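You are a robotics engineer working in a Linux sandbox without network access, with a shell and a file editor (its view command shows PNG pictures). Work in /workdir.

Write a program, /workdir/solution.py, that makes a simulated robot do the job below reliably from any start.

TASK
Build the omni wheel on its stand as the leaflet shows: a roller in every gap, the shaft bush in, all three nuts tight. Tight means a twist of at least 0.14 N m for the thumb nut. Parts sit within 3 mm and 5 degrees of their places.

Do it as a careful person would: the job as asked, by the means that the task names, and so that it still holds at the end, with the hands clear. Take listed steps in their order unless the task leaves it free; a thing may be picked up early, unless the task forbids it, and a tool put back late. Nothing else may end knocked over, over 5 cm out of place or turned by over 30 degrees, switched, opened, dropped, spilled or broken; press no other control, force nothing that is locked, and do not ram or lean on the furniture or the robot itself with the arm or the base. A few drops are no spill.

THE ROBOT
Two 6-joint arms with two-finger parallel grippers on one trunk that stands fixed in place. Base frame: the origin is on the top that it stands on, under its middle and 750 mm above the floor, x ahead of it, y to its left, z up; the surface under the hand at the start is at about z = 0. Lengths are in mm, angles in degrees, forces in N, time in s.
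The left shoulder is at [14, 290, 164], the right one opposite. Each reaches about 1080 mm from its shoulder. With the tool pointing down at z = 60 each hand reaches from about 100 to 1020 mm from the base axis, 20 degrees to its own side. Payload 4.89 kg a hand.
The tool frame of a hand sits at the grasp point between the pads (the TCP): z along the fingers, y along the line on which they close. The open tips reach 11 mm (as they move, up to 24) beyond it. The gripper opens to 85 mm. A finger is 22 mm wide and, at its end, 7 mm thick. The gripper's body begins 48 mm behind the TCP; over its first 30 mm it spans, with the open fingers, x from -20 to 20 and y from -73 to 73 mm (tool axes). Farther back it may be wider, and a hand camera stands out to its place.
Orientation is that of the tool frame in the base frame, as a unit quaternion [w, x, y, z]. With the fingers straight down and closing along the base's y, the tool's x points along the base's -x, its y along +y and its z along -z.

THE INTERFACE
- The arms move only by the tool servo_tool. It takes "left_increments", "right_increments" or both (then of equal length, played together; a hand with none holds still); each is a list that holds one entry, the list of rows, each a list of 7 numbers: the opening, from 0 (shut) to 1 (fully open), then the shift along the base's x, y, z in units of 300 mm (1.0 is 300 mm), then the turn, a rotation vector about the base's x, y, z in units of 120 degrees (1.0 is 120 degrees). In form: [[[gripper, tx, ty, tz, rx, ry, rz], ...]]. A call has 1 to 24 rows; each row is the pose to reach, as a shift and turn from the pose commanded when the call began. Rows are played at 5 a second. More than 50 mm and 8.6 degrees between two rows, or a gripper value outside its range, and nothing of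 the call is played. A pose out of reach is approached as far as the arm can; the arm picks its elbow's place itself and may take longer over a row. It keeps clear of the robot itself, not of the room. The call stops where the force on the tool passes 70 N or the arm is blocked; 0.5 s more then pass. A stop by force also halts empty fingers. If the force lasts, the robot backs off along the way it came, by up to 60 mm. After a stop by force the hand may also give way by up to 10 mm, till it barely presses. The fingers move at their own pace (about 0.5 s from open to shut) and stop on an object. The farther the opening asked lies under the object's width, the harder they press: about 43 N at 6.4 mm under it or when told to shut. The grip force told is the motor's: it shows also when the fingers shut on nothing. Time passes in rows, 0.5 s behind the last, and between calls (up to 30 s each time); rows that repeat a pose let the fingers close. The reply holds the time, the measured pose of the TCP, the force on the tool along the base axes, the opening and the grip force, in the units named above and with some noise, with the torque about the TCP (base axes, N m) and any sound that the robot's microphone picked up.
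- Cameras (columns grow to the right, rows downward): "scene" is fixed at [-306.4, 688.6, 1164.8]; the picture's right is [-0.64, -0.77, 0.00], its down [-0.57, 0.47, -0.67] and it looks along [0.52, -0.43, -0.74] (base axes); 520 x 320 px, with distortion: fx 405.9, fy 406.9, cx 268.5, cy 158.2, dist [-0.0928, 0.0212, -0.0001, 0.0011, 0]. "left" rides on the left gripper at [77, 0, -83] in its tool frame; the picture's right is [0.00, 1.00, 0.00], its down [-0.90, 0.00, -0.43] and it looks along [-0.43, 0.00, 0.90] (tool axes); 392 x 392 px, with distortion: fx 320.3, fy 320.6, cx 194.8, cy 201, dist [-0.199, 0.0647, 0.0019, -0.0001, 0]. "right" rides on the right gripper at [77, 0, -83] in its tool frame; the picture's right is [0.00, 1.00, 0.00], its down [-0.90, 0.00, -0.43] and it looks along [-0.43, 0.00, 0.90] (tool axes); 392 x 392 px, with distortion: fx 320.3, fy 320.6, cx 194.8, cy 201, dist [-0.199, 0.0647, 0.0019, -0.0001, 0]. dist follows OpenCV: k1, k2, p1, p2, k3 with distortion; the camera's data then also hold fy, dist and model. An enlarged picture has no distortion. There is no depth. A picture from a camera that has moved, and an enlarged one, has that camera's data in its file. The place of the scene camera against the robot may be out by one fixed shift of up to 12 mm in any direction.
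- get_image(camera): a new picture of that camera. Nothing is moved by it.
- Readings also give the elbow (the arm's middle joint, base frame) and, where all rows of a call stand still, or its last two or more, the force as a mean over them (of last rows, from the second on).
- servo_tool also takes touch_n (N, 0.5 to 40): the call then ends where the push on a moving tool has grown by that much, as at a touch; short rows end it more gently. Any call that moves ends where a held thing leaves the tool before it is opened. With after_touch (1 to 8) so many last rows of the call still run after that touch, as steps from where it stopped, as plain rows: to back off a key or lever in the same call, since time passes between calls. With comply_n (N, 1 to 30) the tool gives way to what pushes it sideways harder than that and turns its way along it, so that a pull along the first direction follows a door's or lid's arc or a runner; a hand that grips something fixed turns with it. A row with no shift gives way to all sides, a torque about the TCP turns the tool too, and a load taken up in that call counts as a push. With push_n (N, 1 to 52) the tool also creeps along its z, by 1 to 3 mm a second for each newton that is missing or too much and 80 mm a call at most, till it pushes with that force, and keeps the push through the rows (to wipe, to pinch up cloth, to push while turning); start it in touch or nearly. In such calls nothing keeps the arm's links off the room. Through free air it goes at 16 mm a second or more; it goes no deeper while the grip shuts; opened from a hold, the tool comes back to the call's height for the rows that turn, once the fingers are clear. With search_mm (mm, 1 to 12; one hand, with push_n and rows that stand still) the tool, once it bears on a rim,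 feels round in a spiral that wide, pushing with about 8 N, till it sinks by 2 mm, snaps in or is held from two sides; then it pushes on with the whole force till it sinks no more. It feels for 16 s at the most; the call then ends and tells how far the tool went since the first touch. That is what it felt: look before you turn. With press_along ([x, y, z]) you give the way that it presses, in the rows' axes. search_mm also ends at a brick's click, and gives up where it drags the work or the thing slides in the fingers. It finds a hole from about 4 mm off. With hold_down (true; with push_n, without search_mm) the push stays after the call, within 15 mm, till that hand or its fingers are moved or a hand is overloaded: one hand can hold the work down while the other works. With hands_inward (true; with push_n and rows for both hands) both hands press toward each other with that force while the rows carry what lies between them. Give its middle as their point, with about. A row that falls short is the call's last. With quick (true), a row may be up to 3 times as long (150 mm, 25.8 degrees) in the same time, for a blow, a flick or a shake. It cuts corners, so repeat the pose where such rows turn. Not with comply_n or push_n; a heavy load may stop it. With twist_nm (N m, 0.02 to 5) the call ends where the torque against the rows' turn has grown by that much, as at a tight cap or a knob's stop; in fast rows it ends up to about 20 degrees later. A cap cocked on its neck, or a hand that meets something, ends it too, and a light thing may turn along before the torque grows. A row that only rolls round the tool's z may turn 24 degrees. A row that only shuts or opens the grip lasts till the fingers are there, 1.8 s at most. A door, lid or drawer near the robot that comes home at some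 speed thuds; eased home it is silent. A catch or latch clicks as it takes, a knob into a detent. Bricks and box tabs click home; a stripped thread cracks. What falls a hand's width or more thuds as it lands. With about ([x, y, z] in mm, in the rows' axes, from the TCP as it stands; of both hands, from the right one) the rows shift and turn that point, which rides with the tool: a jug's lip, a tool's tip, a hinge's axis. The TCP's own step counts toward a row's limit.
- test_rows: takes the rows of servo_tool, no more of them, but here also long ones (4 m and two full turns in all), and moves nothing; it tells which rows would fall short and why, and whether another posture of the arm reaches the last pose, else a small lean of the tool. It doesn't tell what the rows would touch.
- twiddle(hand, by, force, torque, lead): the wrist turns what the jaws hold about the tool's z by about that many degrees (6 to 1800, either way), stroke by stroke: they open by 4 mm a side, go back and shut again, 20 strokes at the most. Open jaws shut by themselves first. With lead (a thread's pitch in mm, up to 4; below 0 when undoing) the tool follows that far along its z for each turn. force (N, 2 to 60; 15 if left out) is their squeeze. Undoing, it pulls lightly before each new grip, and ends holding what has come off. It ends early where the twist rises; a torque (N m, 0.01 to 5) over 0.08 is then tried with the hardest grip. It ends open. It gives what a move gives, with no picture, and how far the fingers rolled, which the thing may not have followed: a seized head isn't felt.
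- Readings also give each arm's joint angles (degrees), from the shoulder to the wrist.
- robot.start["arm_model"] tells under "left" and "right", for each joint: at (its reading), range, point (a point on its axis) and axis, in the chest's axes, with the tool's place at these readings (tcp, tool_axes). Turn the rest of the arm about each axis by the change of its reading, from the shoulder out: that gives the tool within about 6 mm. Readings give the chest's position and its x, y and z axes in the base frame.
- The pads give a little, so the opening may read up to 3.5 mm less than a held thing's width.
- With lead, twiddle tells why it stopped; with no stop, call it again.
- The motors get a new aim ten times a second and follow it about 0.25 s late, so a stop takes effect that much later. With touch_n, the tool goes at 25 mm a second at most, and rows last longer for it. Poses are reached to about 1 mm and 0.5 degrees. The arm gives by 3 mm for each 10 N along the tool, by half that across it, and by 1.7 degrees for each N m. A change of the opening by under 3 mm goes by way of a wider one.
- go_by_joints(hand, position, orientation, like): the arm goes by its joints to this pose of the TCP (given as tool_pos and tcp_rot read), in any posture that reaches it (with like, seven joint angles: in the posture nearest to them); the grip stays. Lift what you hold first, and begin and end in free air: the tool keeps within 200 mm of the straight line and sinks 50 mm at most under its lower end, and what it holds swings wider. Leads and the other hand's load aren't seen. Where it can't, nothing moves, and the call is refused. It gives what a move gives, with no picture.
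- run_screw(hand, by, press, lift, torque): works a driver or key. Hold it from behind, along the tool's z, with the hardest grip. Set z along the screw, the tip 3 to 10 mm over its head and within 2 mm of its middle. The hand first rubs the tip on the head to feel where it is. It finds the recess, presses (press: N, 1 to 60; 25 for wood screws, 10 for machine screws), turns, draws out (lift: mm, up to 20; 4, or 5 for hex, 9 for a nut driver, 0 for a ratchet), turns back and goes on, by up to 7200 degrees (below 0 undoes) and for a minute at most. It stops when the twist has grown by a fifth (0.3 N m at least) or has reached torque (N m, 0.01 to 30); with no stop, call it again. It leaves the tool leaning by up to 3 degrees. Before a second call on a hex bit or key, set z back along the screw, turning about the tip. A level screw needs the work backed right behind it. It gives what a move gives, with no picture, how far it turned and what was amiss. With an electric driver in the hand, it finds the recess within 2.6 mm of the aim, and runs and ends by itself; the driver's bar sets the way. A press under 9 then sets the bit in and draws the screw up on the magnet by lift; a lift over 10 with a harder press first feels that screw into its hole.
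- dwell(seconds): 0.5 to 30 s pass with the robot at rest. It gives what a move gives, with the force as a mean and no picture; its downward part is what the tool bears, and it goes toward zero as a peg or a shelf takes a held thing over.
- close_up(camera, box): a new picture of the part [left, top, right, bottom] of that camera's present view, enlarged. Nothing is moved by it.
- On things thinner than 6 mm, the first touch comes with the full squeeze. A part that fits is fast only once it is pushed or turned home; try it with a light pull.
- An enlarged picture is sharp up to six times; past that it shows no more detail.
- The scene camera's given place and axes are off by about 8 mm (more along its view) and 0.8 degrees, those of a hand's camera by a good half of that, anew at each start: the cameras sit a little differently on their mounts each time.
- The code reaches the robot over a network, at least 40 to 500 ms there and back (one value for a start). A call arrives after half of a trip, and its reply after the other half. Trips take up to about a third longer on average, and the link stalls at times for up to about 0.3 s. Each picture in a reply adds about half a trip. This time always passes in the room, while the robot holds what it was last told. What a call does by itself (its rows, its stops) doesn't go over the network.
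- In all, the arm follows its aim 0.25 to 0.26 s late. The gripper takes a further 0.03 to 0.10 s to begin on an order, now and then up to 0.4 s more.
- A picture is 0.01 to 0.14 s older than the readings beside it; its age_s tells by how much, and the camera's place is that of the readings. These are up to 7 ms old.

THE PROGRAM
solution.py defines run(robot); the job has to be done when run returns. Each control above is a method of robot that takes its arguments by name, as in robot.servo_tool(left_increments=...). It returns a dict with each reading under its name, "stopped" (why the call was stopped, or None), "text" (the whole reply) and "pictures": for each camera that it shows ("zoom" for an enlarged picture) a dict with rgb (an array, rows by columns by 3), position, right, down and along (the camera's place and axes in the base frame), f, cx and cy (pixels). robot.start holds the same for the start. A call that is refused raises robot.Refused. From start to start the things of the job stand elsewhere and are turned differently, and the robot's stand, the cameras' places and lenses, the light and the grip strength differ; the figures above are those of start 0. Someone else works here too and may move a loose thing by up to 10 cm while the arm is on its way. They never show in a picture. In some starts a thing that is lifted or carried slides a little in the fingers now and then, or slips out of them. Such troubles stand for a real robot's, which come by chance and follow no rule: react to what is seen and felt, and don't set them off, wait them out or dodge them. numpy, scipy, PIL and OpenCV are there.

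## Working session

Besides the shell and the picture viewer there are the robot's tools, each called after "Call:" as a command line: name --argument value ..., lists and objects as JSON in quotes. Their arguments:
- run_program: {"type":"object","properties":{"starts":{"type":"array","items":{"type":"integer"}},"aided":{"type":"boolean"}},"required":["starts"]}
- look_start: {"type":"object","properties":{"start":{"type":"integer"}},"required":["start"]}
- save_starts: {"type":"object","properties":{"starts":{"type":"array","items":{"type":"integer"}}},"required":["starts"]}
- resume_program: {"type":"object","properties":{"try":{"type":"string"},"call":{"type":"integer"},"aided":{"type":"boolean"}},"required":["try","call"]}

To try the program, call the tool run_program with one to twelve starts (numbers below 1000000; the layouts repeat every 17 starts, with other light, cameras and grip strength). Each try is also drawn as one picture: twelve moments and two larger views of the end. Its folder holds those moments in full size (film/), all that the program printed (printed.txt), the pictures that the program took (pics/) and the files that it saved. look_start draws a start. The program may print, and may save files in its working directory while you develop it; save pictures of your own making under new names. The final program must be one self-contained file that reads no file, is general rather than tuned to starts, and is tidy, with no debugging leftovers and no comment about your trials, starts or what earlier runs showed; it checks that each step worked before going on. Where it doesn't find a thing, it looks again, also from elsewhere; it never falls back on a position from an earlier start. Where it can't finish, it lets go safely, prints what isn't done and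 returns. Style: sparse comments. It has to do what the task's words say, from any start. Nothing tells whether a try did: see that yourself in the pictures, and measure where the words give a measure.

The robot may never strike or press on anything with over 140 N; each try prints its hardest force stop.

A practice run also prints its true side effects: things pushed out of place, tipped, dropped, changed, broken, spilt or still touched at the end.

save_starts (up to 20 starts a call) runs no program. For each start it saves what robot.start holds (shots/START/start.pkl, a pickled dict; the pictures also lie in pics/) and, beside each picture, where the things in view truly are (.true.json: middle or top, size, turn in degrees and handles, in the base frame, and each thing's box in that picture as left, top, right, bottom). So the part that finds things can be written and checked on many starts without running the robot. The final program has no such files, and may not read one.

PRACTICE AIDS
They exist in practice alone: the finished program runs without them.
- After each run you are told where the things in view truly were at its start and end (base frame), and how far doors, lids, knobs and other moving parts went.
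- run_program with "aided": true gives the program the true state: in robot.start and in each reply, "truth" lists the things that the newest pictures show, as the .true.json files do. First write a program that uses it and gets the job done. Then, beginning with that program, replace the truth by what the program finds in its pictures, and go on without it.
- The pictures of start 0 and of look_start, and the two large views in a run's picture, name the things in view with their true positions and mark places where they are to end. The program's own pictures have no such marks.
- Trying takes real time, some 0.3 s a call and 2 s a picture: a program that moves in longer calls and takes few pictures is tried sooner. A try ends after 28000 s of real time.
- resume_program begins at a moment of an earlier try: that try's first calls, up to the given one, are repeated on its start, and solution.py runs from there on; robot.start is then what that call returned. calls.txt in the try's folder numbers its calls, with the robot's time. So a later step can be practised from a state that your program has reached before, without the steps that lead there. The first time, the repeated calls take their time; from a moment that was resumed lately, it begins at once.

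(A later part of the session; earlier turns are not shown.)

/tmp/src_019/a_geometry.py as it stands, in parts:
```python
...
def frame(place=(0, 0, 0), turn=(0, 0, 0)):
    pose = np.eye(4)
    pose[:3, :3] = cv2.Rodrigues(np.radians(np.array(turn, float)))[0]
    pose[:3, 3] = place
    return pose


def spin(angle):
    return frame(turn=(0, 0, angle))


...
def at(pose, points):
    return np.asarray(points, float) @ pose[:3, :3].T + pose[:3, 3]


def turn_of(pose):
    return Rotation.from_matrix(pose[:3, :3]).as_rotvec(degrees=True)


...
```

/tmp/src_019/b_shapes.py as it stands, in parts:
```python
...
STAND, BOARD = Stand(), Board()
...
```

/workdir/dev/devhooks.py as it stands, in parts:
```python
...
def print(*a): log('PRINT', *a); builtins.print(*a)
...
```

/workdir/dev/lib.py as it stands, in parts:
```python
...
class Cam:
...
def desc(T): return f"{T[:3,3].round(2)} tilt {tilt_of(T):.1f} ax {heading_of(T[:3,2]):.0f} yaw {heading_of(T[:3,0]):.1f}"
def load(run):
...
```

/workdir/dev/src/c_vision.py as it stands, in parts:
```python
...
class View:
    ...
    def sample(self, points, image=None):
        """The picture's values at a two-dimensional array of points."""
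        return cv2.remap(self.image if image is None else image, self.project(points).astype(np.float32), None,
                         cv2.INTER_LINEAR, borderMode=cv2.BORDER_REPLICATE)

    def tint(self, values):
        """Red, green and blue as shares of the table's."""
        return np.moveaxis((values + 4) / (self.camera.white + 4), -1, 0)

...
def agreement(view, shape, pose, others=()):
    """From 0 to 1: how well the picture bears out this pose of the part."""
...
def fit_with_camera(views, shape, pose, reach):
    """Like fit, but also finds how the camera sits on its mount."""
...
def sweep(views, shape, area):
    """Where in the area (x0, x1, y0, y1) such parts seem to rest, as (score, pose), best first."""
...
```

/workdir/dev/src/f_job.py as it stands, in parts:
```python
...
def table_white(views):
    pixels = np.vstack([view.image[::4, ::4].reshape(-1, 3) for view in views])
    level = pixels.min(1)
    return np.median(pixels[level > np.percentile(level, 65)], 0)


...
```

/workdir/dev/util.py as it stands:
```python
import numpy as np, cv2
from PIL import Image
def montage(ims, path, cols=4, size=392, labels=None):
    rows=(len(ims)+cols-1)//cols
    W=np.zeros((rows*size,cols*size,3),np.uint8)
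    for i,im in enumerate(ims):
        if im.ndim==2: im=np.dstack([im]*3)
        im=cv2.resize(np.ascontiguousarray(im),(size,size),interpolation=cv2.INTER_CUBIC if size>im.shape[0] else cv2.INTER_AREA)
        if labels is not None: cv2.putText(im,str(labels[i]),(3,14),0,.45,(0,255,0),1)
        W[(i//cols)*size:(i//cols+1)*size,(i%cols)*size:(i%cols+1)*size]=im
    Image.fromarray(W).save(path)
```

```bash
cd /workdir/dev && cat src/c_vision.py src/b_shapes.py
```

```text
# ---------------------------------------------------------------- seeing

CAMERA = frame((77, 0, -83), (0, -25.5, 0)) @ spin(90)
SIGHT_STEPS = np.array([0.7, 1.5, 2.5, 4, 6, 9, 12, 16, 20, 25, 31, 38, 46, 55])


def tip_reach(width):
    """How far the finger tips stand beyond the TCP at this opening."""
    return np.sqrt(57.15 ** 2 - (width / 2 - 4.9) ** 2) - 33.1


def finger_boxes(width):
    """Boxes in the tool frame round the pad, its back and the links of the finger on the +y side."""
    tip, y = tip_reach(width), width / 2
    return np.array([[(-11, y, tip - 38), (11, y + 7.5, tip)],
                     [(-9, y + 7, tip - 38), (9, y + 14, tip - 6)],
                     [(-19.5, y + 1, tip - 55), (19.5, y + 33, tip - 37)]])


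class View:
    """One picture of a hand camera."""

    def __init__(self, picture, camera, width):
        self.camera, self.width = camera, width
        self.image = cv2.GaussianBlur(np.asarray(picture['rgb'], np.float32), (0, 0), 0.8)
        self.told = frame(picture['position'])
        axes = np.array([picture['right'], picture['down'], picture['along']]).T
        self.told[:3, :3] = Rotation.from_matrix(axes).as_matrix()
        self.focal = np.array([picture['f'], picture.get('fy', picture['f'])])
        self.centre = np.array([picture['cx'], picture['cy']])
        self.distortion = picture.get('dist', np.zeros(5))

    @property
    def pose(self):
        return frame(self.camera.camera_shift) @ self.told @ self.camera.error

    @property
    def tool(self):
        return frame(self.camera.camera_shift) @ self.told @ inv(CAMERA)

    @property
    def eye(self):
        return self.pose[:3, 3]

    def project(self, points):
        return self.pixels(at(inv(self.pose), points))

    def pixels(self, local):
        x, y = np.moveaxis(local[..., :2] / np.maximum(local[..., 2:], 1), -1, 0)
        k1, k2, p1, p2, k3 = self.distortion
        r2 = np.minimum(x * x + y * y, 1.5)
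        scale = 1 + r2 * (k1 + r2 * (k2 + r2 * k3))
        bent = np.stack([x * scale + 2 * p1 * x * y + p2 * (r2 + 2 * x * x),
                         y * scale + 2 * p2 * x * y + p1 * (r2 + 2 * y * y)], -1)
        return bent * self.focal + self.centre

    def sample(self, points, image=None):
        """The picture's values at a two-dimensional array of points."""
        return cv2.remap(self.image if image is None else image, self.project(points).astype(np.float32), None,
                         cv2.INTER_LINEAR, borderMode=cv2.BORDER_REPLICATE)

    def tint(self, values):
        """Red, green and blue as shares of the table's."""
        return np.moveaxis((values + 4) / (self.camera.white + 4), -1, 0)

    def shows(self, points):
        """Which points lie in the picture and not behind the fingers."""
        pixels = self.project(points)
        shown = ((pixels > 3) & (pixels < np.array(self.image.shape[1::-1]) - 4)).all(-1)
        to_tool = inv(self.tool)
        eye = at(to_tool, self.eye)
        rays = at(to_tool, points) - eye + 1e-9
        for box in finger_boxes(self.width) + np.array([(-0.8, -0.3, 0), (0.8, 1, 0.8)]):
            for side in (1, -1):
                a, b = [(corner * (1, side, 1) - eye) / rays for corner in box]
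                enter, leave = np.minimum(a, b).max(-1), np.maximum(a, b).min(-1)
                shown &= (enter > leave) | (enter > 1) | (leave < 0)
        return shown


def seen_edges(shape, pose, eye, others=()):
    """Points on the edges that show from the eye, the directions across them, and their weights."""
    local_eye = at(inv(pose), eye)
    edges = shape.outline(local_eye)
    points = edges[:, :3]
    sight = unit(local_eye - points)
    across = np.cross(edges[:, 3:], sight)
    way = points[:, None] + SIGHT_STEPS[:, None] * sight[:, None]
    open_to_eye = shape.depth(way).max(1) < 0.2
    for other, other_pose in others:
        open_to_eye &= other.depth(at(inv(other_pose) @ pose, way[:, 1:])).max(1) < -0.2
    crease = shape.depth(points - 1.5 * sight) > 0.1
    weight = norm(across, axis=1) * np.where(crease, 0.5, 1) * open_to_eye
    keep = weight > 0.12
    return at(pose, points[keep]), unit(across[keep]) @ pose[:3, :3].T, weight[keep]


def match_edges(view, shape, pose, reach, others=()):
    """For each edge point: the offset of the nearest edge in the picture, and how distinct that is."""
    eye = view.eye
    points, across, weight = seen_edges(shape, pose, eye, others)
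    shown = view.shows(points)
    points, across, weight = points[shown], across[shown], weight[shown]
    if not len(points):
        return points, across, weight, weight, weight
    pixel = norm(pose[:3, 3] - eye) / view.focal[0]
    step = max(reach / 10, 0.35 * pixel)
    offsets = np.arange(-11, 12) * step
    half = max(step, 1.2 * pixel)
    along = np.cross(across, unit(points - eye)) * 1.5 * pixel
    change = 0
    for slide, side in itertools.product((-1, 0, 1), (-1, 1)):
        probes = (points + slide * along)[:, None] + (offsets + side * half)[:, None] * across[:, None]
        change = change + side * np.sqrt(view.sample(probes) + 8)
    size = norm(change, axis=2)
    distinct = size ** 2 / (size ** 2 + 1.5 ** 2)
    peak = (size[:, 1:-1] >= size[:, 2:]) & (size[:, 1:-1] > size[:, :-2])
    merit = peak * (distinct * size ** 0.25)[:, 1:-1] * np.exp(-(offsets[1:-1] / reach) ** 2)
    row, best = np.arange(len(points)), merit.argmax(1) + 1
    before, top, after = size[row, best - 1], size[row, best], size[row, best + 1]
    fine = np.clip(0.5 * (after - before) / np.maximum(2 * top - before - after, 1e-6), -1, 1)
    return points, across, weight, offsets[best] + fine * step, distinct[row, best] * peak[row, best - 1]


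def edge_equations(view, shape, pose, reach, others=()):
    """Weighted linear equations for a small move of the part (six columns) and of the camera (six more)."""
    points, across, weight, offset, distinct = match_edges(view, shape, pose, reach, others)
    gain = np.sqrt(weight * distinct / (1 + (offset / (0.4 * reach)) ** 2)) / max(0.5, 0.5 * reach)
    axes = view.pose[:3, :3]
    columns = np.hstack([across, np.radians(np.cross(points - pose[:3, 3], across)),
                         -across @ axes, -np.radians(np.cross(points - view.eye, across)) @ axes])
    return columns * gain[:, None], offset * gain


def agreement(view, shape, pose, others=()):
    """From 0 to 1: how well the picture bears out this pose of the part."""
    _, _, weight, offset, distinct = match_edges(view, shape, pose, 0.8, others)
    if weight.sum() < 8:
        return 0.0
    slack = max(0.45, 0.8 * norm(pose[:3, 3] - view.eye) / view.focal[0])
    edges = (weight * distinct * np.exp(-0.5 * (offset / slack) ** 2)).sum() / weight.sum()
    spots = at(pose, shape.spots)
    spots = spots[view.shows(spots)]
    colour = shape.colour(*view.tint(view.sample(spots[None]))).mean() if len(spots) else 1
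    return edges * min(1, 0.2 + 1.2 * colour)


def fit(views, shape, guess, reach=3.0, slack=(10, 10, 10, 20, 20, 20), axes=UPRIGHT, others=()):
    """The pose near the guess that suits the pictures best, and its lowest agreement.

    slack tells how far the guess may be off, in shift and turn along the axes.
    """
    pose, stiffness = guess, np.diag(1 / np.array(slack, float)) @ np.kron(np.eye(2), axes[:3, :3].T)
    for reach in np.geomspace(reach, 0.6, 7).repeat([2, 1, 1, 1, 1, 1, 2]):
        parts = [edge_equations(view, shape, pose, reach, others) for view in views]
        gone = np.r_[pose[:3, 3] - guess[:3, 3], turn_of(pose @ inv(guess))]
        step = np.linalg.lstsq(np.vstack([a[:, :6] for a, _ in parts] + [stiffness]),
                               np.concatenate([b for _, b in parts] + [-stiffness @ gone]), rcond=None)[0]
        pose = nudged(pose, step[:3], step[3:])
    return pose, min(agreement(view, shape, pose, others) for view in views)


def fit_with_camera(views, shape, pose, reach):
    """Like fit, but also finds how the camera sits on its mount."""
    camera = views[0].camera
    stiffness = np.hstack([np.zeros((6, 6)), np.diag([0.1] * 3 + [0.5] * 3)])
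    for reach in np.geomspace(reach, 0.7, 14):
        parts = [edge_equations(view, shape, pose, reach) for view in views]
        gone = np.r_[np.zeros(6), camera.error[:3, 3], turn_of(camera.error)]
        step = np.linalg.lstsq(np.vstack([a for a, _ in parts] + [stiffness]),
                               np.concatenate([b for _, b in parts] + [-stiffness @ gone]), rcond=None)[0]
        pose = nudged(pose, step[:3], step[3:6])
        camera.error = camera.error @ frame(step[6:9], step[9:])
    return pose, min(agreement(view, shape, pose) for view in views)


class Patch:
    """A part of a picture, redrawn square to the line of sight, in which outlines are looked for."""

    def __init__(self, view, shape, places):
        self.shape, self.eye, self.middle = shape, view.eye, places.mean(0)
        self.axes = frame(turn=swing(UP, self.eye - self.middle))[:3, :3]
        self.margin = int(1.15 * shape.radius / shape.grain) + 2
        cells = self.cells(places)
        spread = np.abs(cells).max()
        self.places = tuple((cells + spread).T)
        steps = np.arange(-spread - self.margin, spread + self.margin + 1) * shape.grain
        values = view.sample(self.middle + lattice(steps, steps) @ self.axes[:, :2].T)
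        self.colour = shape.colour(*view.tint(values)).astype(np.float32)
        smooth = cv2.GaussianBlur(np.sqrt(values + 8), (0, 0), 0.7)
        du, dv = np.gradient(smooth, axis=(0, 1))
        uu, vv, uv = (du * du).sum(2), (dv * dv).sum(2), (du * dv).sum(2)
        power = uu + vv
        self.field = np.dstack([uu - vv, 2 * uv]) / (0.5 * power + 0.5 * cv2.dilate(power, None) + 0.03)[..., None]

    def cells(self, points):
        local = (points - self.eye) @ self.axes
        return np.rint(local[:, :2] / -local[:, 2:] * norm(self.eye - self.middle) / self.shape.grain).astype(int)

    def scores(self, attitude):
        pose = frame(self.middle) @ attitude
        points, across, weight = seen_edges(self.shape, pose, self.eye)
        u, v = unit(across @ self.axes[:, :2]).T
        template = np.zeros((2 * self.margin + 1, 2 * self.margin + 1, 2), np.float32)
        cells = np.clip(self.cells(points) + self.margin, 0, 2 * self.margin)
        np.add.at(template, tuple(cells.T), np.stack([u * u - v * v, 2 * u * v], 1) * (weight / weight.sum())[:, None])
        edges = cv2.matchTemplate(self.field, template, cv2.TM_CCORR)
        spots = np.clip(self.cells(at(pose, self.shape.spots)) + self.margin, 0, 2 * self.margin)
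        colour = np.mean([self.colour[a:a + len(edges), b:b + len(edges)] for a, b in spots], 0)
        return (edges * ramp(colour, 0.25, 0.85))[self.places]


def search(views, shape, middle, spread, heights, attitudes, count):
    """The likeliest poses of a part within spread of the middle, as (score, pose), best first."""
    steps = np.arange(-spread, spread + 0.1, shape.grain)
    grid = lattice(middle[0] + steps, middle[1] + steps, heights)
    places = grid.reshape(-1, 3)
    coarse = grid[::4, ::4, len(heights) // 2]
    patches, shown = [], []
    for view in views:
        mask = view.shows(coarse)
        if mask.any():
            patches.append(Patch(view, shape, places))
            shown.append(mask.repeat(4, 0).repeat(4, 1)[:len(steps), :len(steps)].repeat(len(heights)))
    if not any(cv2.blur(patch.colour, (9, 9)).max() > 0.4 for patch in patches):
        return []
    share = np.array(shown) / np.maximum(np.sum(shown, 0), min(1.3, len(views)))
    found = []
    for attitude in attitudes:
        scores = sum(part * patch.scores(attitude) for part, patch in zip(share, patches)).reshape(grid.shape[:3])
        flat = scores.max(2).astype(np.float32)
        for i, j in np.argwhere((flat >= cv2.dilate(flat, np.ones((13, 13), np.uint8))) & (flat > 0.12)):
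            found.append((flat[i, j], grid[i, j, scores[i, j].argmax()], attitude))
    found.sort(key=lambda entry: -entry[0])
    return [(score, frame(place) @ attitude) for score, place, attitude in found[:count]]


def distinct_finds(found, apart):
    kept = []
    for score, pose in sorted(found, key=lambda entry: -entry[0]):
        if all(norm(pose[:2, 3] - other[:2, 3]) > apart for _, other in kept):
            kept.append((score, pose))
    return kept


def sweep(views, shape, area):
    """Where in the area (x0, x1, y0, y1) such parts seem to rest, as (score, pose), best first."""
    spread = 65 * shape.grain ** 0.5
    xs, ys = [np.linspace(low + spread, high - spread, int(np.ceil((high - low) / (2 * spread))))
              for low, high in (area[:2], area[2:])]
    found = []
    for attitudes, height in shape.rests:
        finds = [find for middle in itertools.product(xs, ys) for find in
                 search(nearest_views(views, middle), shape, middle, spread, height + np.array([0, 4, 8]), attitudes, 80)]
        found += distinct_finds(finds, max(17, 0.9 * shape.radius))
    return sorted(found, key=lambda entry: -entry[0])


def nearest_views(views, place):
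    return sorted(views, key=lambda view: norm(view.eye[:2] - place[:2]))[:3]


def recognise(views, shape, finds, others=()):
    """Refines the best of the finds that differ from each other; returns the best pose and its agreement."""
    guesses = []
    for _, pose in finds:
        if len(guesses) < 8 and all(distance(pose, other) > 6 or norm(turn_of(pose @ inv(other))) > 22
                                    for other in guesses):
            guesses.append(pose)
    results = [(None, 0)]
    for guess in guesses:
        if isinstance(shape, Plate):
            guess, _ = fit(views, shape, guess, 5, others=others)
        pose, score = fit(views, shape, guess, others=others)
        if isinstance(shape, Plate):
            score = min(score, 0.1 + max(agreement(view, shape.marks, pose, others) for view in views))
        if not any(other is shape and distance(pose, known) < 0.8 * shape.radius for other, known in others):
            results.append((pose, score))
    return max(results, key=lambda result: result[1])


# ---------------------------------------------------------------- the parts' shapes and colours

STUD_CIRCLE = 28.0
STUD_TOP = 96.0
FLANGE_TOP = 34.0
ROLLER_CIRCLE = 50.0
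ROLLER_SINK = 3.0
STUDS = [at(spin(120 * k), (STUD_CIRCLE, 0, 0)) for k in range(3)]


def ramp(value, low, high):
    return np.clip((value - low) / (high - low), 0, 1)


def blue(r, g, b):
    return ramp(b / r, 1.3, 1.7)


def orange(r, g, b):
    return ramp(r / g, 1.35, 1.55) * ramp(g / b, 1.1, 1.4)


def brass(r, g, b):
    return ramp(g / b, 1.6, 2.0) * ramp(r / g, 1.65, 1.45)


def neutral(r, g, b):
    return ramp(np.abs(np.log(r / b)), 0.4, 0.22)


def pale(r, g, b):
    return neutral(r, g, b) * ramp(g, 0.25, 0.35)


def dark(r, g, b):
    return neutral(r, g, b) * ramp(g, 0.62, 0.45)


def steel(r, g, b):
    return ramp(np.abs(np.log(r / b)), 0.55, 0.3) * ramp(g, 0.22, 0.4)


def wood(r, g, b):
    return ramp(np.log(r / b), 0.2, 0.3)


def lying(step, span=360, tilt=90):
    return [spin(yaw) @ frame(turn=(0, tilt, 0)) for yaw in np.arange(0, span, step)]


def all_ways(step, span=180):
    turns = []
    for tilt in np.arange(0, span + 1, step):
        count = max(1, round(360 * np.sin(np.radians(tilt)) / step))
        turns += lying(360 / count, tilt=tilt)
    return turns


class Shape:
    """A rigid part.

    edges: samples of its sharp edges; spots: points that show its colour; radius: its reach from its origin;
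    grain: the mm a pixel at which it is searched for; rests: its resting attitudes, each with the origin's height;
    attitudes: all attitudes in which it may be met; alike: the turns that leave it the same;
    marks: small features that tell near-symmetric poses apart.
    """
    marks = None

    def outline(self, eye):
        return self.edges

    def skin(self):
        """Points that cover the surface."""
        steps = np.arange(-self.radius, self.radius, 1.2)
        points = lattice(steps, steps, steps[np.abs(steps) < 64]).reshape(-1, 3)
        return points[np.abs(self.depth(points) - 0.5) < 0.7]

    def lowest(self, pose):
        return at(pose, self.skin)[:, 2].min()


class Holes(Shape):
    def __init__(self, part, edges):
        self.colour, self.spots, self.depth, self.edges = part.colour, part.spots, part.depth, np.vstack(edges)

    def outline(self, eye):
        return self.edges if abs(unit(eye)[2]) > 0.65 else self.edges[:0]


class Plate(Shape):
    """Origin in the middle of the top face, x toward a stud hole."""
    radius, grain, width = 62, 1.6, 73.0
    alike = [spin(yaw) for yaw in (0, 120, 240)]

    def __init__(self, name, colour, thickness, first_gap, notched):
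        self.name, self.colour, self.thickness, self.first_gap = name, colour, thickness, first_gap
        rim = []
        for z, count in ((0, 6), (-thickness, 3)):
            rim += [line((36.5, -15, z), (36.5, 15, z), count), ring((0, 0, z), 60, count, 16.5, 43.5)]
            end = 46 if notched and z == 0 else 57
            rim += [line((37.5, y, z), (end, y, z), count // 2 + 1) for y in (16.1, -16.1)]
        if notched:
            for side in (1, -1):
                rim.append(line((47.5, side * 22.7, 0), (52.5, side * 22.7, 0), 1))
                rim += [line((x, side * 17, 0), (x, side * 22, 0), 1) for x in (46.6, 53.6)]
        self.spots = ring((0, 0, 0), 20, 8)[:, :3]
        self.marks = Holes(self, [ring(stud, 3.6, 10) for stud in STUDS])
        self.edges = np.vstack([carried(spin(first_gap), repeated(rim, 6)), ring((0, 0, 0), 14.05, 24),
                                self.marks.edges])
        self.level = [spin(yaw) for yaw in range(0, 120, 4)]
        self.rests = [(self.level, thickness)]
        self.attitudes = self.level + [tilt @ spin(yaw) for tilt in all_ways(15, 45)[1:] for yaw in range(0, 120, 6)]

    def depth(self, points):
        x, y, z = np.moveaxis(points, -1, 0)
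        radius = np.hypot(x, y)
        angle = np.radians(wrapped(np.degrees(np.arctan2(y, x)) - self.first_gap, 60))
        beside_gap = np.maximum(36.5 - radius * np.cos(angle), radius * np.abs(np.sin(angle)) - 16.1)
        return np.minimum.reduce([60 - radius, radius - 14.05, beside_gap, -z, z + self.thickness])


class Round(Shape):
    """A turned part with its origin in the middle of its axis z. Sections are (z0, r0, z1, r1), rings (z, r)."""
    alike = [spin(yaw) for yaw in range(0, 360, 15)]

    def __init__(self, name, colour, grain, width, sections, rings, spots, rests, attitudes):
        self.name, self.colour, self.grain, self.width = name, colour, grain, width
        self.spots, self.rests, self.attitudes = np.array(spots, float), rests, attitudes
        self.profile = np.array(sections, float).reshape(-1, 2)
        self.half = self.profile[-1, 0]
        self.radius = norm(self.profile, axis=1).max()
        pitch = 2.4 * grain
        self.edges = np.vstack([ring((0, 0, z), r, max(10, round(2 * np.pi * r / pitch))) for z, r in rings])
        self.meridian = np.vstack([line((r0, 0, z0), (r1, 0, z1), max(1, round((z1 - z0) / pitch)))
                                   for z0, r0, z1, r1 in sections])

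    def outline(self, eye):
        return np.vstack([self.edges, flanks(self.meridian, eye)])

    def depth(self, points):
        x, y, z = np.moveaxis(points, -1, 0)
        return np.minimum(np.interp(z, *self.profile.T) - np.hypot(x, y), self.half - np.abs(z))


class Stand(Shape):
    """Origin in the middle of the flange's top, x toward a stud."""
    name, radius, grain = 'stand', 100, 2.2
    colour = staticmethod(dark)

    def __init__(self):
        self.base = 12 - FLANGE_TOP
        self.edges = np.vstack([repeated([line((65, -62, self.base), (65, 62, self.base), 14)], 4),
                                ring((0, 0, 0), 35, 48)])
        self.stud = line((2.9, 0, 3), (2.9, 0, 46), 9)
        self.spots = ring((0, 0, self.base), 75, 4)[:, :3]
        self.attitudes = [spin(yaw) for yaw in range(0, 90, 3)]
        self.rests = [(self.attitudes, FLANGE_TOP)]

    def outline(self, eye):
        return np.vstack([self.edges] + [flanks(self.stud, eye, centre) for centre in STUDS])

    def depth(self, points):
        x, y, z = np.moveaxis(points, -1, 0)
        base = box_depth(points, np.array([-65, -65, -FLANGE_TOP]), np.array([65, 65, self.base]))
        flange = np.minimum(35 - np.hypot(x, y), 3 - np.abs(z + 3))
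        from_stud = np.minimum.reduce([np.hypot(x - sx, y - sy) for sx, sy, _ in STUDS])
        return np.maximum.reduce([base, flange, np.minimum(2.9 - from_stud, STUD_TOP - FLANGE_TOP - z)])


class Board(Shape):
    """One of the two kit boards; origin in the middle of the top face."""
    colour = staticmethod(wood)
    size = np.array([150, 155, 0])
    rails = [(x - 2, x + 2, -148, 148, 16) for x in (-14.5, 24.5, 70.5, 109.5)]

    def __init__(self):
        x, y, _ = self.size
        self.edges = repeated([line((x, -y, 0), (x, y, 0), 40), line((-x, y, 0), (x, y, 0), 40)], 2)
        self.spots = lattice([-110, -60, 48], [-100, -30, 30, 100], [0]).reshape(-1, 3)

    def depth(self, points):
        return box_depth(points, -self.size - 8 * UP, self.size)


STAND, BOARD = Stand(), Board()
BLUE = Plate('blue carrier', blue, 16, 30, True)
GREY = Plate('grey cover', pale, 10, 30, False)
ORANGE = Plate('orange carrier', orange, 16, 0, True)
WHITE = Plate('white cover', pale, 10, 0, False)
UPRIGHT, INVERTED = frame(), frame(turn=(180, 0, 0))
ROLLER = Round('roller', dark, 1.0, 24.0,
               sections=[(-22, 2.5, -15, 2.5), (-15, 10, -9, 11.3), (-9, 11.3, -3, 11.95), (-3, 11.95, 3, 11.95),
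                         (3, 11.95, 9, 11.3), (9, 11.3, 15, 10), (15, 2.5, 22, 2.5)],
               rings=[(-22, 2.3), (-15, 10), (15, 10), (22, 2.3)],
               spots=lattice([-5, 5], [-5, 5], [-9, 9]).reshape(-1, 3),
               rests=[(lying(10, 180), 14)], attitudes=all_ways(15, 90))
ROLLER.alike = Round.alike + [INVERTED @ turn for turn in Round.alike]
BUSH = Round('bush', steel, 1.1, 32.0,
             sections=[(-31, 13.65, 19, 13.65), (19, 16, 31, 16)],
             rings=[(-30, 13.65), (19, 16), (30.8, 15.9), (31, 4), (-31, 4)],
             spots=np.vstack([ring((0, 0, z), 9, 4)[:, :3] for z in (-18, 4, 25)]),
             rests=[([rise(-30), rise(-30) @ INVERTED], 61), (lying(10, tilt=87), 15)], attitudes=all_ways(15))
BUSH.marks = Holes(BUSH, [ring((0, 0, z), 4, 32) for z in (31, -31)])
NUT = Round('nut', brass, 0.7, 20.0,
            sections=[(-7.5, 7, -3.5, 7), (-3.5, 10, 7.5, 10)],
            rings=[(-7.3, 6.9), (-3.1, 10.1), (6.9, 10), (7.5, 9.4), (7.5, 3.9), (-7.5, 3.7)],
            spots=ring((0, 0, 2), 6.5, 6)[:, :3],
            rests=[([UPRIGHT] + lying(30), 8)], attitudes=all_ways(18))
```

```bash
cd /workdir/dev && cat src/a_geometry.py devhooks.py lib.py ed.py show.py sum.sh build.py
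```

```text
"""Builds the omni wheel: blue carrier, rollers, grey cover, orange carrier, rollers, white cover, bush, nuts.

Lengths are in mm and angles in degrees; poses are 4 x 4 matrices in the base frame.
"""
import contextlib
import functools
import itertools

import cv2
import numpy as np
from numpy.linalg import inv, norm
from scipy import ndimage
from scipy.spatial.transform import Rotation

UP = np.array([0.0, 0.0, 1.0])


class Failed(Exception):
    """A step cannot be finished."""


    """An attempt went wrong and can be repeated."""


# ---------------------------------------------------------------- geometry

def frame(place=(0, 0, 0), turn=(0, 0, 0)):
    pose = np.eye(4)
    pose[:3, :3] = cv2.Rodrigues(np.radians(np.array(turn, float)))[0]
    pose[:3, 3] = place
    return pose


def spin(angle):
    return frame(turn=(0, 0, angle))


def rise(height):
    return frame((0, 0, height))


def at(pose, points):
    return np.asarray(points, float) @ pose[:3, :3].T + pose[:3, 3]


def turn_of(pose):
    return Rotation.from_matrix(pose[:3, :3]).as_rotvec(degrees=True)


def unit(vectors):
    return vectors / np.maximum(norm(vectors, axis=-1, keepdims=True), 1e-9)


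def angle_between(a, b):
    return np.degrees(np.arctan2(norm(np.cross(a, b)), np.dot(a, b)))


def swing(a, b):
    """The shortest turn that takes direction a to direction b."""
    return unit(np.cross(a, b) + [1e-9, 0, 0]) * angle_between(a, b)


def nudged(pose, shift=(0, 0, 0), turn=(0, 0, 0)):
    """The pose shifted, and turned about its own origin, along the base axes."""
    result = frame(turn=turn) @ pose
    result[:3, 3] = pose[:3, 3] + shift
    return result


def distance(a, b):
    return norm(a[:3, 3] - b[:3, 3])


def tilt_of(pose):
    return angle_between(pose[:3, 2], UP)


def heading_of(vector):
    return np.degrees(np.arctan2(vector[1], vector[0]))


def levelled(pose):
    return frame(pose[:3, 3]) @ spin(heading_of(pose[:3, 0]))


def wrapped(angle, period=360):
    return (angle + period / 2) % period - period / 2


def lattice(*axes):
    return np.stack(np.meshgrid(*axes, indexing='ij'), -1).astype(float)


def box_depth(points, low, high):
    depth = np.minimum(points - low, high - points)
    return np.minimum(np.minimum(depth[..., 0], depth[..., 1]), depth[..., 2])


def line(a, b, count):
    """Edge samples, each a point and a tangent."""
    along = np.subtract(b, a, dtype=float)
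    points = a + np.outer((np.arange(count) + 0.5) / count, along)
    return np.hstack([points, np.tile(unit(along), (count, 1))])


def ring(centre, radius, count, start=0, end=360):
    angle = np.radians(start + (np.arange(count) + 0.5) / count * (end - start))
    cos, sin = np.cos(angle), np.sin(angle)
    return np.hstack([centre + radius * np.stack([cos, sin, 0 * cos], 1), np.stack([-sin, cos, 0 * cos], 1)])


def carried(pose, edges):
    return np.hstack([at(pose, edges[:, :3]), edges[:, 3:] @ pose[:3, :3].T])


def repeated(edges, times):
    edges = np.vstack(edges)
    return np.vstack([carried(spin(360 * k / times), edges) for k in range(times)])


def flanks(meridian, eye, centre=(0, 0, 0)):
    """The two outlines of a surface that is swept by turning a meridian (in the x-z plane) about z."""
    sight = eye - centre
    half = np.degrees(np.arccos(min(1, meridian[:, 0].mean() / max(norm(sight[:2]), 1e-6))))
    return np.vstack([carried(frame(centre, (0, 0, heading_of(sight) + side * half)), meridian) for side in (1, -1)])



# ---- dev hooks
import pickle, time as _time, base64, traceback, builtins
np.set_printoptions(precision=2, suppress=True, linewidth=200)
_LOG = open('log.txt', 'w'); _N = [0]; _T = [0, None]; _T0 = _time.time()
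def log(*a): builtins.print(f'[{_N[0]} {_T[0]:.0f}s]', *a, file=_LOG, flush=True)
def print(*a): log('PRINT', *a); builtins.print(*a)
def desc(T): return 'None' if T is None else f"{T[:3,3].round(2)} tilt {tilt_of(T):.1f} ax {heading_of(T[:3,2]):.0f} yaw {heading_of(T[:3,0]):.1f}"
class _Spy:
    def __init__(s, r): s.__dict__['r'] = r
    def __getattr__(s, k):
        f = getattr(s.r, k)
        if k in ('start', 'Refused'): return f
        def g(**kw):
            rep = f(**kw); _N[0] += 1; _T[0] = rep.get('time', _T[0]); _T[1] = rep
            extra = [l for l in rep['text'].split('\n') if not l.startswith(('left_', 'right_', 'time', 'chest', 'left joints', 'right joints', 'taken')) and 'times; it has' not in l and 'every row is in reach' not in l]
            h = 'left' if 'left_increments' in kw or kw.get('hand') == 'left' else 'right'
            if extra or rep['stopped']: log('      <', k, {a: b for a, b in kw.items() if 'incr' not in a}, ' | '.join(extra)[:400 if k == 'twiddle' else 110], '| STOP' if rep['stopped'] else '', rep.get(h + '_tool_pos', ''), rep.get(h + '_ft_force', ''), rep.get(h + '_width', ''))
            return rep
        return g
_photo = Arm.photograph; _vinit = View.__init__
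def _vi(s, picture, camera, width): _vinit(s, picture, camera, width); s.raw = picture
View.__init__ = _vi
def _ph(s, target=None, radius=None):
    v = _photo(s, target, radius); v.n = _N[0]
    with open('views.pkl', 'ab') as f:
        pic = dict(v.raw); pic['rgb'] = cv2.imencode('.png', np.asarray(pic['rgb']))[1]
        pickle.dump(dict(n=_N[0], hand=s.side, pic=pic, width=s.width, error=s.error, white=s.white, target=target, shift=s.camera_shift, pose=s.pose), f)
    return v
Arm.photograph = _ph
_fit = fit
def fit(views, shape, guess, *a, **k):
    pose, score = _fit(views, shape, guess, *a, **k)
    who = traceback.extract_stack(limit=2)[0].name
    if who not in ('spot', 'recognise', 'chart', 'nut_height'):
        log('  fit', who, shape.name, [v.n for v in views], desc(pose), 'd', (pose - guess)[:3, 3], turn_of(pose @ inv(guess)).round(1), f'score {score:.2f}')
        with open('fits.pkl', 'ab') as f: pickle.dump((who, shape.name, [v.n for v in views], guess, pose, score, [(s.name, p) for s, p in k.get('others', ())]), f)
    return pose, score
def _wrap(cls, name, before=None, after=None):
    f = getattr(cls, name)
    def g(*a, **k):
        if before: before(*a, **k)
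        r = f(*a, **k)
        if after: after(r, *a, **k)
        return r
    setattr(cls, name, g)
def _examined(r, s, shape, place, spread, *a):
    log('  examine', r[2].side, shape.name, place.round(1), spread, _V, '->', desc(r[0]), f'score {r[1]:.2f}')
    with open('fits.pkl', 'ab') as f: pickle.dump(('examine', shape.name, list(_V), frame(place), r[0], r[1], [(q.name, p) for q, p in s.table.around(place, shape.radius + spread)]), f)
_V = []
def _surveyed(r, *a): _V[:] = [v.n for v in r]
_wrap(Scout, 'survey', after=_surveyed)
_wrap(Scout, 'examine', after=_examined)
_wrap(Scout, 'spot', after=lambda r, s, shape, views, area: log('  spot', shape.name, [v.n for v in views][:2], [p[:3, 3].round().tolist() for p in r[:3]]) if len(s.table.loose) + len(s.table.built) > 20 else None)
_wrap(Job, 'stroke', after=lambda r, s, arm, nut, hold, a, b, o, tw: log(f'  stroke {hold:.0f} {tw:.2f} -> {(a - arm.yaw) if r else np.inf:.0f}', arm.width, arm.force, arm.torque[2], 'gf', _T[1][arm.side + '_grasp_force']))
_wrap(Job, 'nut_height', after=lambda r, *a: log(f'  nut height {r:.2f}'))
_wrap(Job, 'shove', before=lambda *a: log('  SHOVE'))
_wrap(Scout, 'look_round', before=lambda *a: log('  LOOK ROUND'))
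_wrap(Scout, 'calibrate', after=lambda r, s, arm, g: log('calibrate', arm.side, desc(r), arm.error[:3, 3], turn_of(arm.error), arm.tool_shift))
_wrap(Scout, 'map_table', after=lambda r, s, st: [log('  map', i.shape.name, desc(i.pose)) for i in s.table.loose])
_wrap(Job, 'plan', after=lambda r, s, arm, item, seat: log('  plan NONE') if r is None else log('  plan', 'seat' if r[1] is seat else 'REST ' + desc(r[1]), 'pick', arm.angles(item.pose @ r[0].tool).round(), 'put', arm.angles(r[2]).round(), r[0].tool[:3, 3]))
_wrap(Arm, 'grip', after=lambda r, s, o, rows=3: rows == 1 or log(f'  grip {o:.1f} -> {s.width}', s.pose[:3, 3], 'err', (s.pose - s.aim)[:3, 3], 'F', s.force))
def _moved(r, s, *targets, **k):
    if not r and distance(s.aim, targets[-1]) > 2: log('  MISS', s.side, (s.pose - targets[-1])[:3, 3], turn_of(s.pose @ inv(targets[-1])), [t[:3, 3].round().tolist() for t in targets], s.scatter, s.doubt, s.force)
_wrap(Arm, 'move', after=_moved)
_SH = {s.name: s for s in (STAND, BLUE, GREY, ORANGE, WHITE, ROLLER, BUSH, NUT)}
def _dump(job, item, step):
    shape = item.shape
    log('=== STEP', len(job.table.built), shape.name, f'real {_time.time() - _T0:.0f}')
    items = lambda L: [dict(vars(i), shape=i.shape.name) for i in L]
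    st = dict(arms=[{k: v for k, v in vars(a).items() if k not in ('robot', 'table')} for a in job.arms], stand=job.scout.stand, loose=items(job.table.loose), built=items(job.table.built), floor=job.table.floor, clutter=job.table.clutter, n=_N[0])
    import zlib; open(f'state{len(job.table.built)}.z', 'wb').write(zlib.compress(pickle.dumps(st)))
_wrap(Job, 'persist', before=_dump)
def _restore(job, blob):
    import zlib; st = pickle.loads(zlib.decompress(base64.b64decode(blob)))
    for a, d in zip(job.arms, st['arms']): vars(a).update(d)
    def items(L):
        out = []
        for d in L: i = Item(None, None); vars(i).update(d); i.shape = _SH[d['shape']]; out.append(i)
        return out
    job.scout.stand = st['stand']; t = job.table; t.loose, t.built, t.floor, t.clutter = items(st['loose']), items(st['built']), st['floor'], st['clutter']; t.refresh(); _N[0] = st['n']
_BLOB = None
_begin = Scout.begin; _build = Job.build
def _b(job):
    if _BLOB is None: return _build(job)
    _restore(job, _BLOB); Scout.begin = lambda s: None
    return _build(job)
Job.build = _b
_run = run
def run(robot):
    try: _run(_Spy(robot))
    except Exception: log(traceback.format_exc()); builtins.print(traceback.format_exc()[-100:])
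    log('END', f'real {_time.time() - _T0:.0f}')
import glob,os
_d=os.path.dirname(os.path.abspath(__file__))
for _f in sorted(glob.glob(_d+'/src/*.py')): exec(compile(open(_f).read(),_f,'exec'))
import pickle,time
from util import *
np.set_printoptions(precision=2,suppress=True,linewidth=200)
class Cam:
    def __init__(s): s.error=np.eye(4); s.camera_shift=np.zeros(3); s.white=np.array([180.,180,180])
def overlay(v,shape,pose,im=None,col=(0,255,0),others=()):
    im=np.clip(v.image,0,255).astype('u1').copy() if im is None else im
    P,_,w=seen_edges(shape,pose,v.eye,others); P=P[v.shows(P)]
    for u in v.project(P): cv2.circle(im,tuple((u*8).astype(int).tolist()),6,col,-1,cv2.LINE_AA,3)
    return im
def desc(T): return f"{T[:3,3].round(2)} tilt {tilt_of(T):.1f} ax {heading_of(T[:3,2]):.0f} yaw {heading_of(T[:3,0]):.1f}"
def load(run):
    out={}
    with open(f'{_d}/../runs/{run}/views.pkl','rb') as f:
        while True:
            try: r=pickle.load(f)
            except EOFError: break
            r['pic']['rgb']=cv2.imdecode(r['pic']['rgb'],1); c=Cam(); c.error=r['error']; c.white=r['white']; c.camera_shift=r.get('shift',np.zeros(3))
            v=View(r['pic'],c,r['width']); v.r=r; v.n=r['n']; v.rgb=r['pic']['rgb']; out[r['n']]=v
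    return out
def ov(r):
    L,T=pickle.load(open(f'/tmp/ov{r}.pkl','rb')); O=[]
    for pic,e,w,s,wd in L:
        c=Cam(); c.error,c.white,c.camera_shift=e,w,s; v=View(pic,c,wd); v.rgb=pic['rgb']; O.append(v)
    return O,T
SH={s.name:s for s in (STAND,BLUE,GREY,ORANGE,WHITE,ROLLER,BUSH,NUT)}
def fits(run):
    out=[]
    with open(f'{_d}/../runs/{run}/fits.pkl','rb') as f:
        while True:
            try: out.append(pickle.load(f))
            except EOFError: return out
import zlib
def state(run,k):
    """table and calibrated overview views of a run"""
    st=pickle.loads(zlib.decompress(open(f'{_d}/../runs/{run}/state{k}.z','rb').read())); t=Table()
    def items(L):
        out=[]
        for d in L: i=Item(None,None); vars(i).update(d); i.shape=SH[d['shape']]; out.append(i)
        return out
    t.loose,t.built,t.floor,t.clutter=items(st['loose']),items(st['built']),st['floor'],st['clutter']; t.refresh()
    V=load(run)
    for v in V.values():
        a=st['arms'][v.r['hand']=='right']; v.camera.error,v.camera.white,v.camera.camera_shift=a['error'],a['white'],a['camera_shift']
    return t,V,[V[k] for k in sorted(V)[:12]],st
def sub(p,a,b):
    s=open(p).read(); assert s.count(a)==1,(p,a,s.count(a)); open(p,'w').write(s.replace(a,b))
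def between(p,a,b,new):
    s=open(p).read(); i=s.index(a); j=s.index(b,i) if b else len(s); open(p,'w').write(s[:i]+new+s[j:])
A,B,C,D,Ea,Eg,F=['/workdir/dev/src/'+n+'.py' for n in 'a_geometry b_shapes c_vision d_table e_arm e_grasps f_job'.split()]
"""show.py RUN n1 n2 ... : overlay of the last fit that used each view"""
from lib import *
import sys
run=sys.argv[1]; a=sys.argv[2:]; raw='raw' in a; a=[int(x) for x in a if x!='raw']
V=load(run); F=fits(run); ims=[];lab=[]
for n in a:
    v=V[n]; f=[f for f in F if n in f[2] and f[4] is not None]; im=v.rgb.copy(); l=str(n)
    if f:
        f=max(f,key=lambda f:f[5]); o=[(SH[s],p) for s,p in f[6]]; l+=f' {f[0]} {agreement(v,SH[f[1]],f[4],o):.2f}'
        if not raw: im=overlay(v,SH[f[1]],f[4],im,others=o)
    ims.append(im); lab.append(l)
montage(ims,'/tmp/s.png',min(4,len(ims)),330 if len(ims)>3 else 392,lab)
cd /workdir/runs; date; for d in $1_*; do echo "$d $(tail -1 $d/log.txt) $(grep -c REST $d/log.txt) rests $(grep -c SHOVE $d/log.txt) shoves $(grep -c '  spot' $d/log.txt) spots"; done
"""build.py [final] | [RUN STEP] [extra.py]"""
import sys,glob,base64,zlib,pickle,os
d=os.path.dirname(os.path.abspath(__file__)); a=sys.argv[1:]
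s=''.join(open(f).read() for f in sorted(glob.glob(d+'/src/*.py')))
if a!=['final']:
    s+=open(d+'/devhooks.py').read()
    if a and a[-1].endswith('.py'): s+=open(a.pop()).read()
    if a:
        z=open(f'{d}/../runs/{a[0]}/state{a[1]}.z','rb').read(); s+=f'\n_BLOB = {base64.b64encode(z)!r}\n'; print('resume at call',pickle.loads(zlib.decompress(z))['n'])
compile(s,'solution.py','exec'); open(d+'/../solution.py','w').write(s); print(len(s.splitlines()),'lines')
```

```bash
cd /workdir/runs && grep -n -A200 "=== STEP 8" 025_start62/log.txt | grep -v "^.*      <" | cut -c1-190 | head -90
```

```text
90:[298 381s] === STEP 8 grey cover real 588
91-[306 388s]   examine left grey cover [443.2 298.8  17.8] 10 [303, 306] -> [444.17 299.55  17.76] tilt 0.2 ax -2 yaw 109.8 score 0.84
92-[307 388s]   plan seat pick [  0.  -0. -10.] put [ 0. -0. -0.] [0.   0.   9.02]
93-[310 395s]   fit pick grey cover [310] [444.61 299.32  17.9 ] tilt 0.2 ax 23 yaw 109.8 d [ 0.44 -0.23  0.14] [-0.1  0.2 -0. ] score 0.84
94-[313 400s]   grip 64.0 -> 71.4 [443.47 298.48  31.  ] err [-1.01 -0.67  3.96] F [-0.8  0.   8.5]
96-[314 401s] PRINT grey cover: it slipped out; trying again
97-[320 405s]   examine left grey cover [445.5 299.8  20. ] 45 [317, 320] -> [444.45 304.48  17.7 ] tilt 0.4 ax -29 yaw -10.3 score 0.69
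98-[326 415s]   examine left grey cover [444.5 304.5  17.7] 10 [323, 326] -> [444.56 304.28  17.94] tilt 0.3 ax -65 yaw 109.7 score 0.77
99-[327 415s]   plan seat pick [  0.  -0. -10.] put [ 0. -0. -0.] [0.   0.   9.02]
100-[330 422s]   fit pick grey cover [330] [445.17 304.82  17.89] tilt 0.3 ax 1 yaw 109.7 d [ 0.61  0.54 -0.05] [-0.   0.3 -0.1] score 0.84
101-[333 426s]   grip 64.0 -> 72.9 [445.57 304.58  26.9 ] err [ 0.31 -0.19  0.06] F [ 0.4  0.4 -0.2]
102-[334 428s] PRINT grey cover: it slipped out; trying again
103-[340 432s]   examine left grey cover [444.9 305.   20. ] 45 [337, 340] -> [443.64 303.95  17.76] tilt 0.2 ax -24 yaw -10.3 score 0.69
104-[346 442s]   examine left grey cover [443.6 304.   17.8] 10 [343, 346] -> [443.89 303.68  17.46] tilt 0.2 ax -22 yaw -10.3 score 0.78
105-[347 442s]   plan seat pick [  0.  -0. -10.] put [ 0. -0. -0.] [-0.    0.    9.02]
106-[350 448s]   fit pick grey cover [350] [444.14 304.13  17.81] tilt 0.1 ax 69 yaw -10.4 d [0.25 0.46 0.34] [-0.1  0.  -0. ] score 0.83
107-[353 453s]   grip 64.0 -> 72.7 [443.57 304.68  27.  ] err [-0.4   0.54  0.16] F [ 0.3  0.1 -0.3]
109-[356 458s] PRINT grey cover: it slipped out; trying again
110-[362 462s]   examine left grey cover [409.9 197.5  20. ] 45 [359, 362] -> [434.75 152.67  42.91] tilt 15.9 ax 166 yaw 179.1 score 0.21
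111-[368 472s]   spot grey cover [365, 368] []
112-[392 498s]   spot grey cover [370, 372] []
113-[398 514s]   examine right grey cover [371.9  -7.4  34. ] 50 [395, 398] -> [325.43  25.52  32.4 ] tilt 32.8 ax -116 yaw 1.1 score 0.14
114-[404 524s]   examine right grey cover [287.   -7.3  34. ] 50 [401, 404] -> [246.64 -38.57  39.48] tilt 54.7 ax 0 yaw -1.9 score 0.08
115-[410 533s]   examine right grey cover [287.  -92.2  34. ] 50 [407, 410] -> [244.43 -79.51  42.73] tilt 50.4 ax 2 yaw 68.7 score 0.08
116-[416 543s]   examine right grey cover [371.9 -92.2  34. ] 50 [413, 416] -> [ 339.88 -140.57   66.14] tilt 45.2 ax -107 yaw -11.8 score 0.10
117-[468 602s]   spot grey cover [420, 422] [[440.0, -464.0, 16.0]]
118-[474 616s]   examine right grey cover [ 440.1 -463.9   16.2] 30 [471, 474] -> None score 0.00
119-[480 624s]   examine right grey cover [371.9  -7.4  34. ] 50 [477, 480] -> [331.41  26.09  39.01] tilt 39.0 ax -83 yaw -0.1 score 0.14
120-[486 634s]   examine right grey cover [287.   -7.3  34. ] 50 [483, 486] -> [246.58 -46.38  38.33] tilt 53.0 ax 1 yaw 16.7 score 0.09
121-[492 643s]   examine right grey cover [287.  -92.2  34. ] 50 [489, 492] -> [244.74 -83.7   37.66] tilt 51.6 ax -1 yaw 18.6 score 0.07
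122-[498 652s]   examine right grey cover [371.9 -92.2  34. ] 50 [495, 498] -> [ 349.51 -134.97  104.49] tilt 41.8 ax -83 yaw -1.0 score 0.09
123-[498 652s] PRINT Not finished: no grey cover was found. Still to do: grey cover, orange carrier, roller, roller, roller, roller, roller, roller, white cover, bush, nut, nut, nut.
124-[500 660s] END real 857
```

```bash
cd /workdir/dev && cat > t20.py <<'E'
from lib import *
V=load('025_start60')
O=[V[k] for k in sorted(V)[:12]]
for h in ('left','right'):
    vs=[v for v in O if v.r['hand']==h]; w=table_white(vs); print(h,w)
    c=Cam(); c.white=w
    for v in V.values():
        if v.r['hand']==h: v.camera=c
g=sweep(O,STAND,(150,550,-250,250))[:3]
for s,p in g: print(s,desc(p))
views=[V[k] for k in (30,34,38,42,46,50)]
for reach in (20,10,30):
    views[0].camera.error=frame()
    stand,_=fit_with_camera(views,STAND,g[0][1],reach)
    stand=max((stand@spin(y) for y in (0,90,180,270)),key=lambda p:sum(agreement(v,STAND,p) for v in views))
    stand,score=fit_with_camera(views,STAND,stand,2)
    print(desc(stand),score,[round(agreement(v,STAND,stand),2) for v in views],views[0].camera.error[:3,3],turn_of(views[0].camera.error))
for v in views:
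    sp=at(stand,STAND.spots); print(v.n,v.tint(v.sample(sp[None]))[:,0].T.round(2).tolist())
E
python3 t20.py
```

```text
left [131.27 124.54 118.63]
right [157.16 152.66 145.54]
0.5249036 [332.79 -45.81  34.  ] tilt 0.0 ax 0 yaw 0.0
0.12629816 [ 405.39 -239.     38.  ] tilt 0.0 ax 0 yaw 0.0
[329.66 -49.4   33.47] tilt 0.1 ax -29 yaw 0.2 0.37228846780238517 [np.float64(0.82), np.float64(0.37), np.float64(0.84), np.float64(0.8), np.float64(0.74), np.float64(0.92)] [ -0.09   0.73 -11.1 ] [-0.12  0.26 -0.14]
[329.66 -49.4   33.47] tilt 0.1 ax -29 yaw 0.2 0.37253587452724896 [np.float64(0.82), np.float64(0.37), np.float64(0.84), np.float64(0.8), np.float64(0.74), np.float64(0.92)] [ -0.09   0.73 -11.1 ] [-0.12  0.26 -0.14]
[329.67 -49.4   33.47] tilt 0.1 ax -28 yaw 0.2 0.3724562444670925 [np.float64(0.82), np.float64(0.37), np.float64(0.84), np.float64(0.8), np.float64(0.74), np.float64(0.92)] [ -0.09   0.73 -11.1 ] [-0.12  0.26 -0.14]
30 [[0.36000001430511475, 0.3700000047683716, 0.4000000059604645], [0.3400000035762787, 0.3499999940395355, 0.3700000047683716], [0.36000001430511475, 0.3799999952316284, 0.38999998569488525], [0.38999998569488525, 0.4000000059604645, 0.41999998688697815]]
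34 [[0.5699999928474426, 0.5799999833106995, 0.6100000143051147], [0.5199999809265137, 0.5299999713897705, 0.550000011920929], [0.5899999737739563, 0.6000000238418579, 0.6100000143051147], [0.5400000214576721, 0.5600000023841858, 0.5699999928474426]]
38 [[0.33000001311302185, 0.33000001311302185, 0.3499999940395355], [0.3499999940395355, 0.36000001430511475, 0.3700000047683716], [0.3700000047683716, 0.3799999952316284, 0.4000000059604645], [0.33000001311302185, 0.3400000035762787, 0.3499999940395355]]
42 [[0.3199999928474426, 0.33000001311302185, 0.36000001430511475], [0.3100000023841858, 0.3199999928474426, 0.3499999940395355], [0.2800000011920929, 0.2800000011920929, 0.30000001192092896], [0.3100000023841858, 0.3199999928474426, 0.33000001311302185]]
46 [[0.6499999761581421, 0.6600000262260437, 0.6700000166893005], [0.2800000011920929, 0.28999999165534973, 0.3100000023841858], [0.27000001072883606, 0.2800000011920929, 0.28999999165534973], [0.28999999165534973, 0.30000001192092896, 0.3100000023841858]]
50 [[0.3799999952316284, 0.38999998569488525, 0.4099999964237213], [0.3799999952316284, 0.38999998569488525, 0.4099999964237213], [0.3499999940395355, 0.36000001430511475, 0.3700000047683716], [0.3499999940395355, 0.36000001430511475, 0.3799999952316284]]
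```

```bash
cd /workdir/dev && python3 show.py 025_start62 359 362 365 368 raw; sed -n 92,112p ../runs/025_start62/log.txt | grep "   <" | cut -c1-220
```

```text
[314 401s]       < servo_tool {} stopped in row 3 (left hand): the held thing left the tool; the commanded pose is now the measured one | STOP [443.9, 298.1, 41.6] [-0.1, 0.7, 0.4] 64.5
[356 458s]       < servo_tool {} stopped in row 14 (left hand): the held thing left the tool; the commanded pose is now the measured one | STOP [390.5, 130.5, 129.4] [-0.2, 0.0, -0.1] 62.4
```

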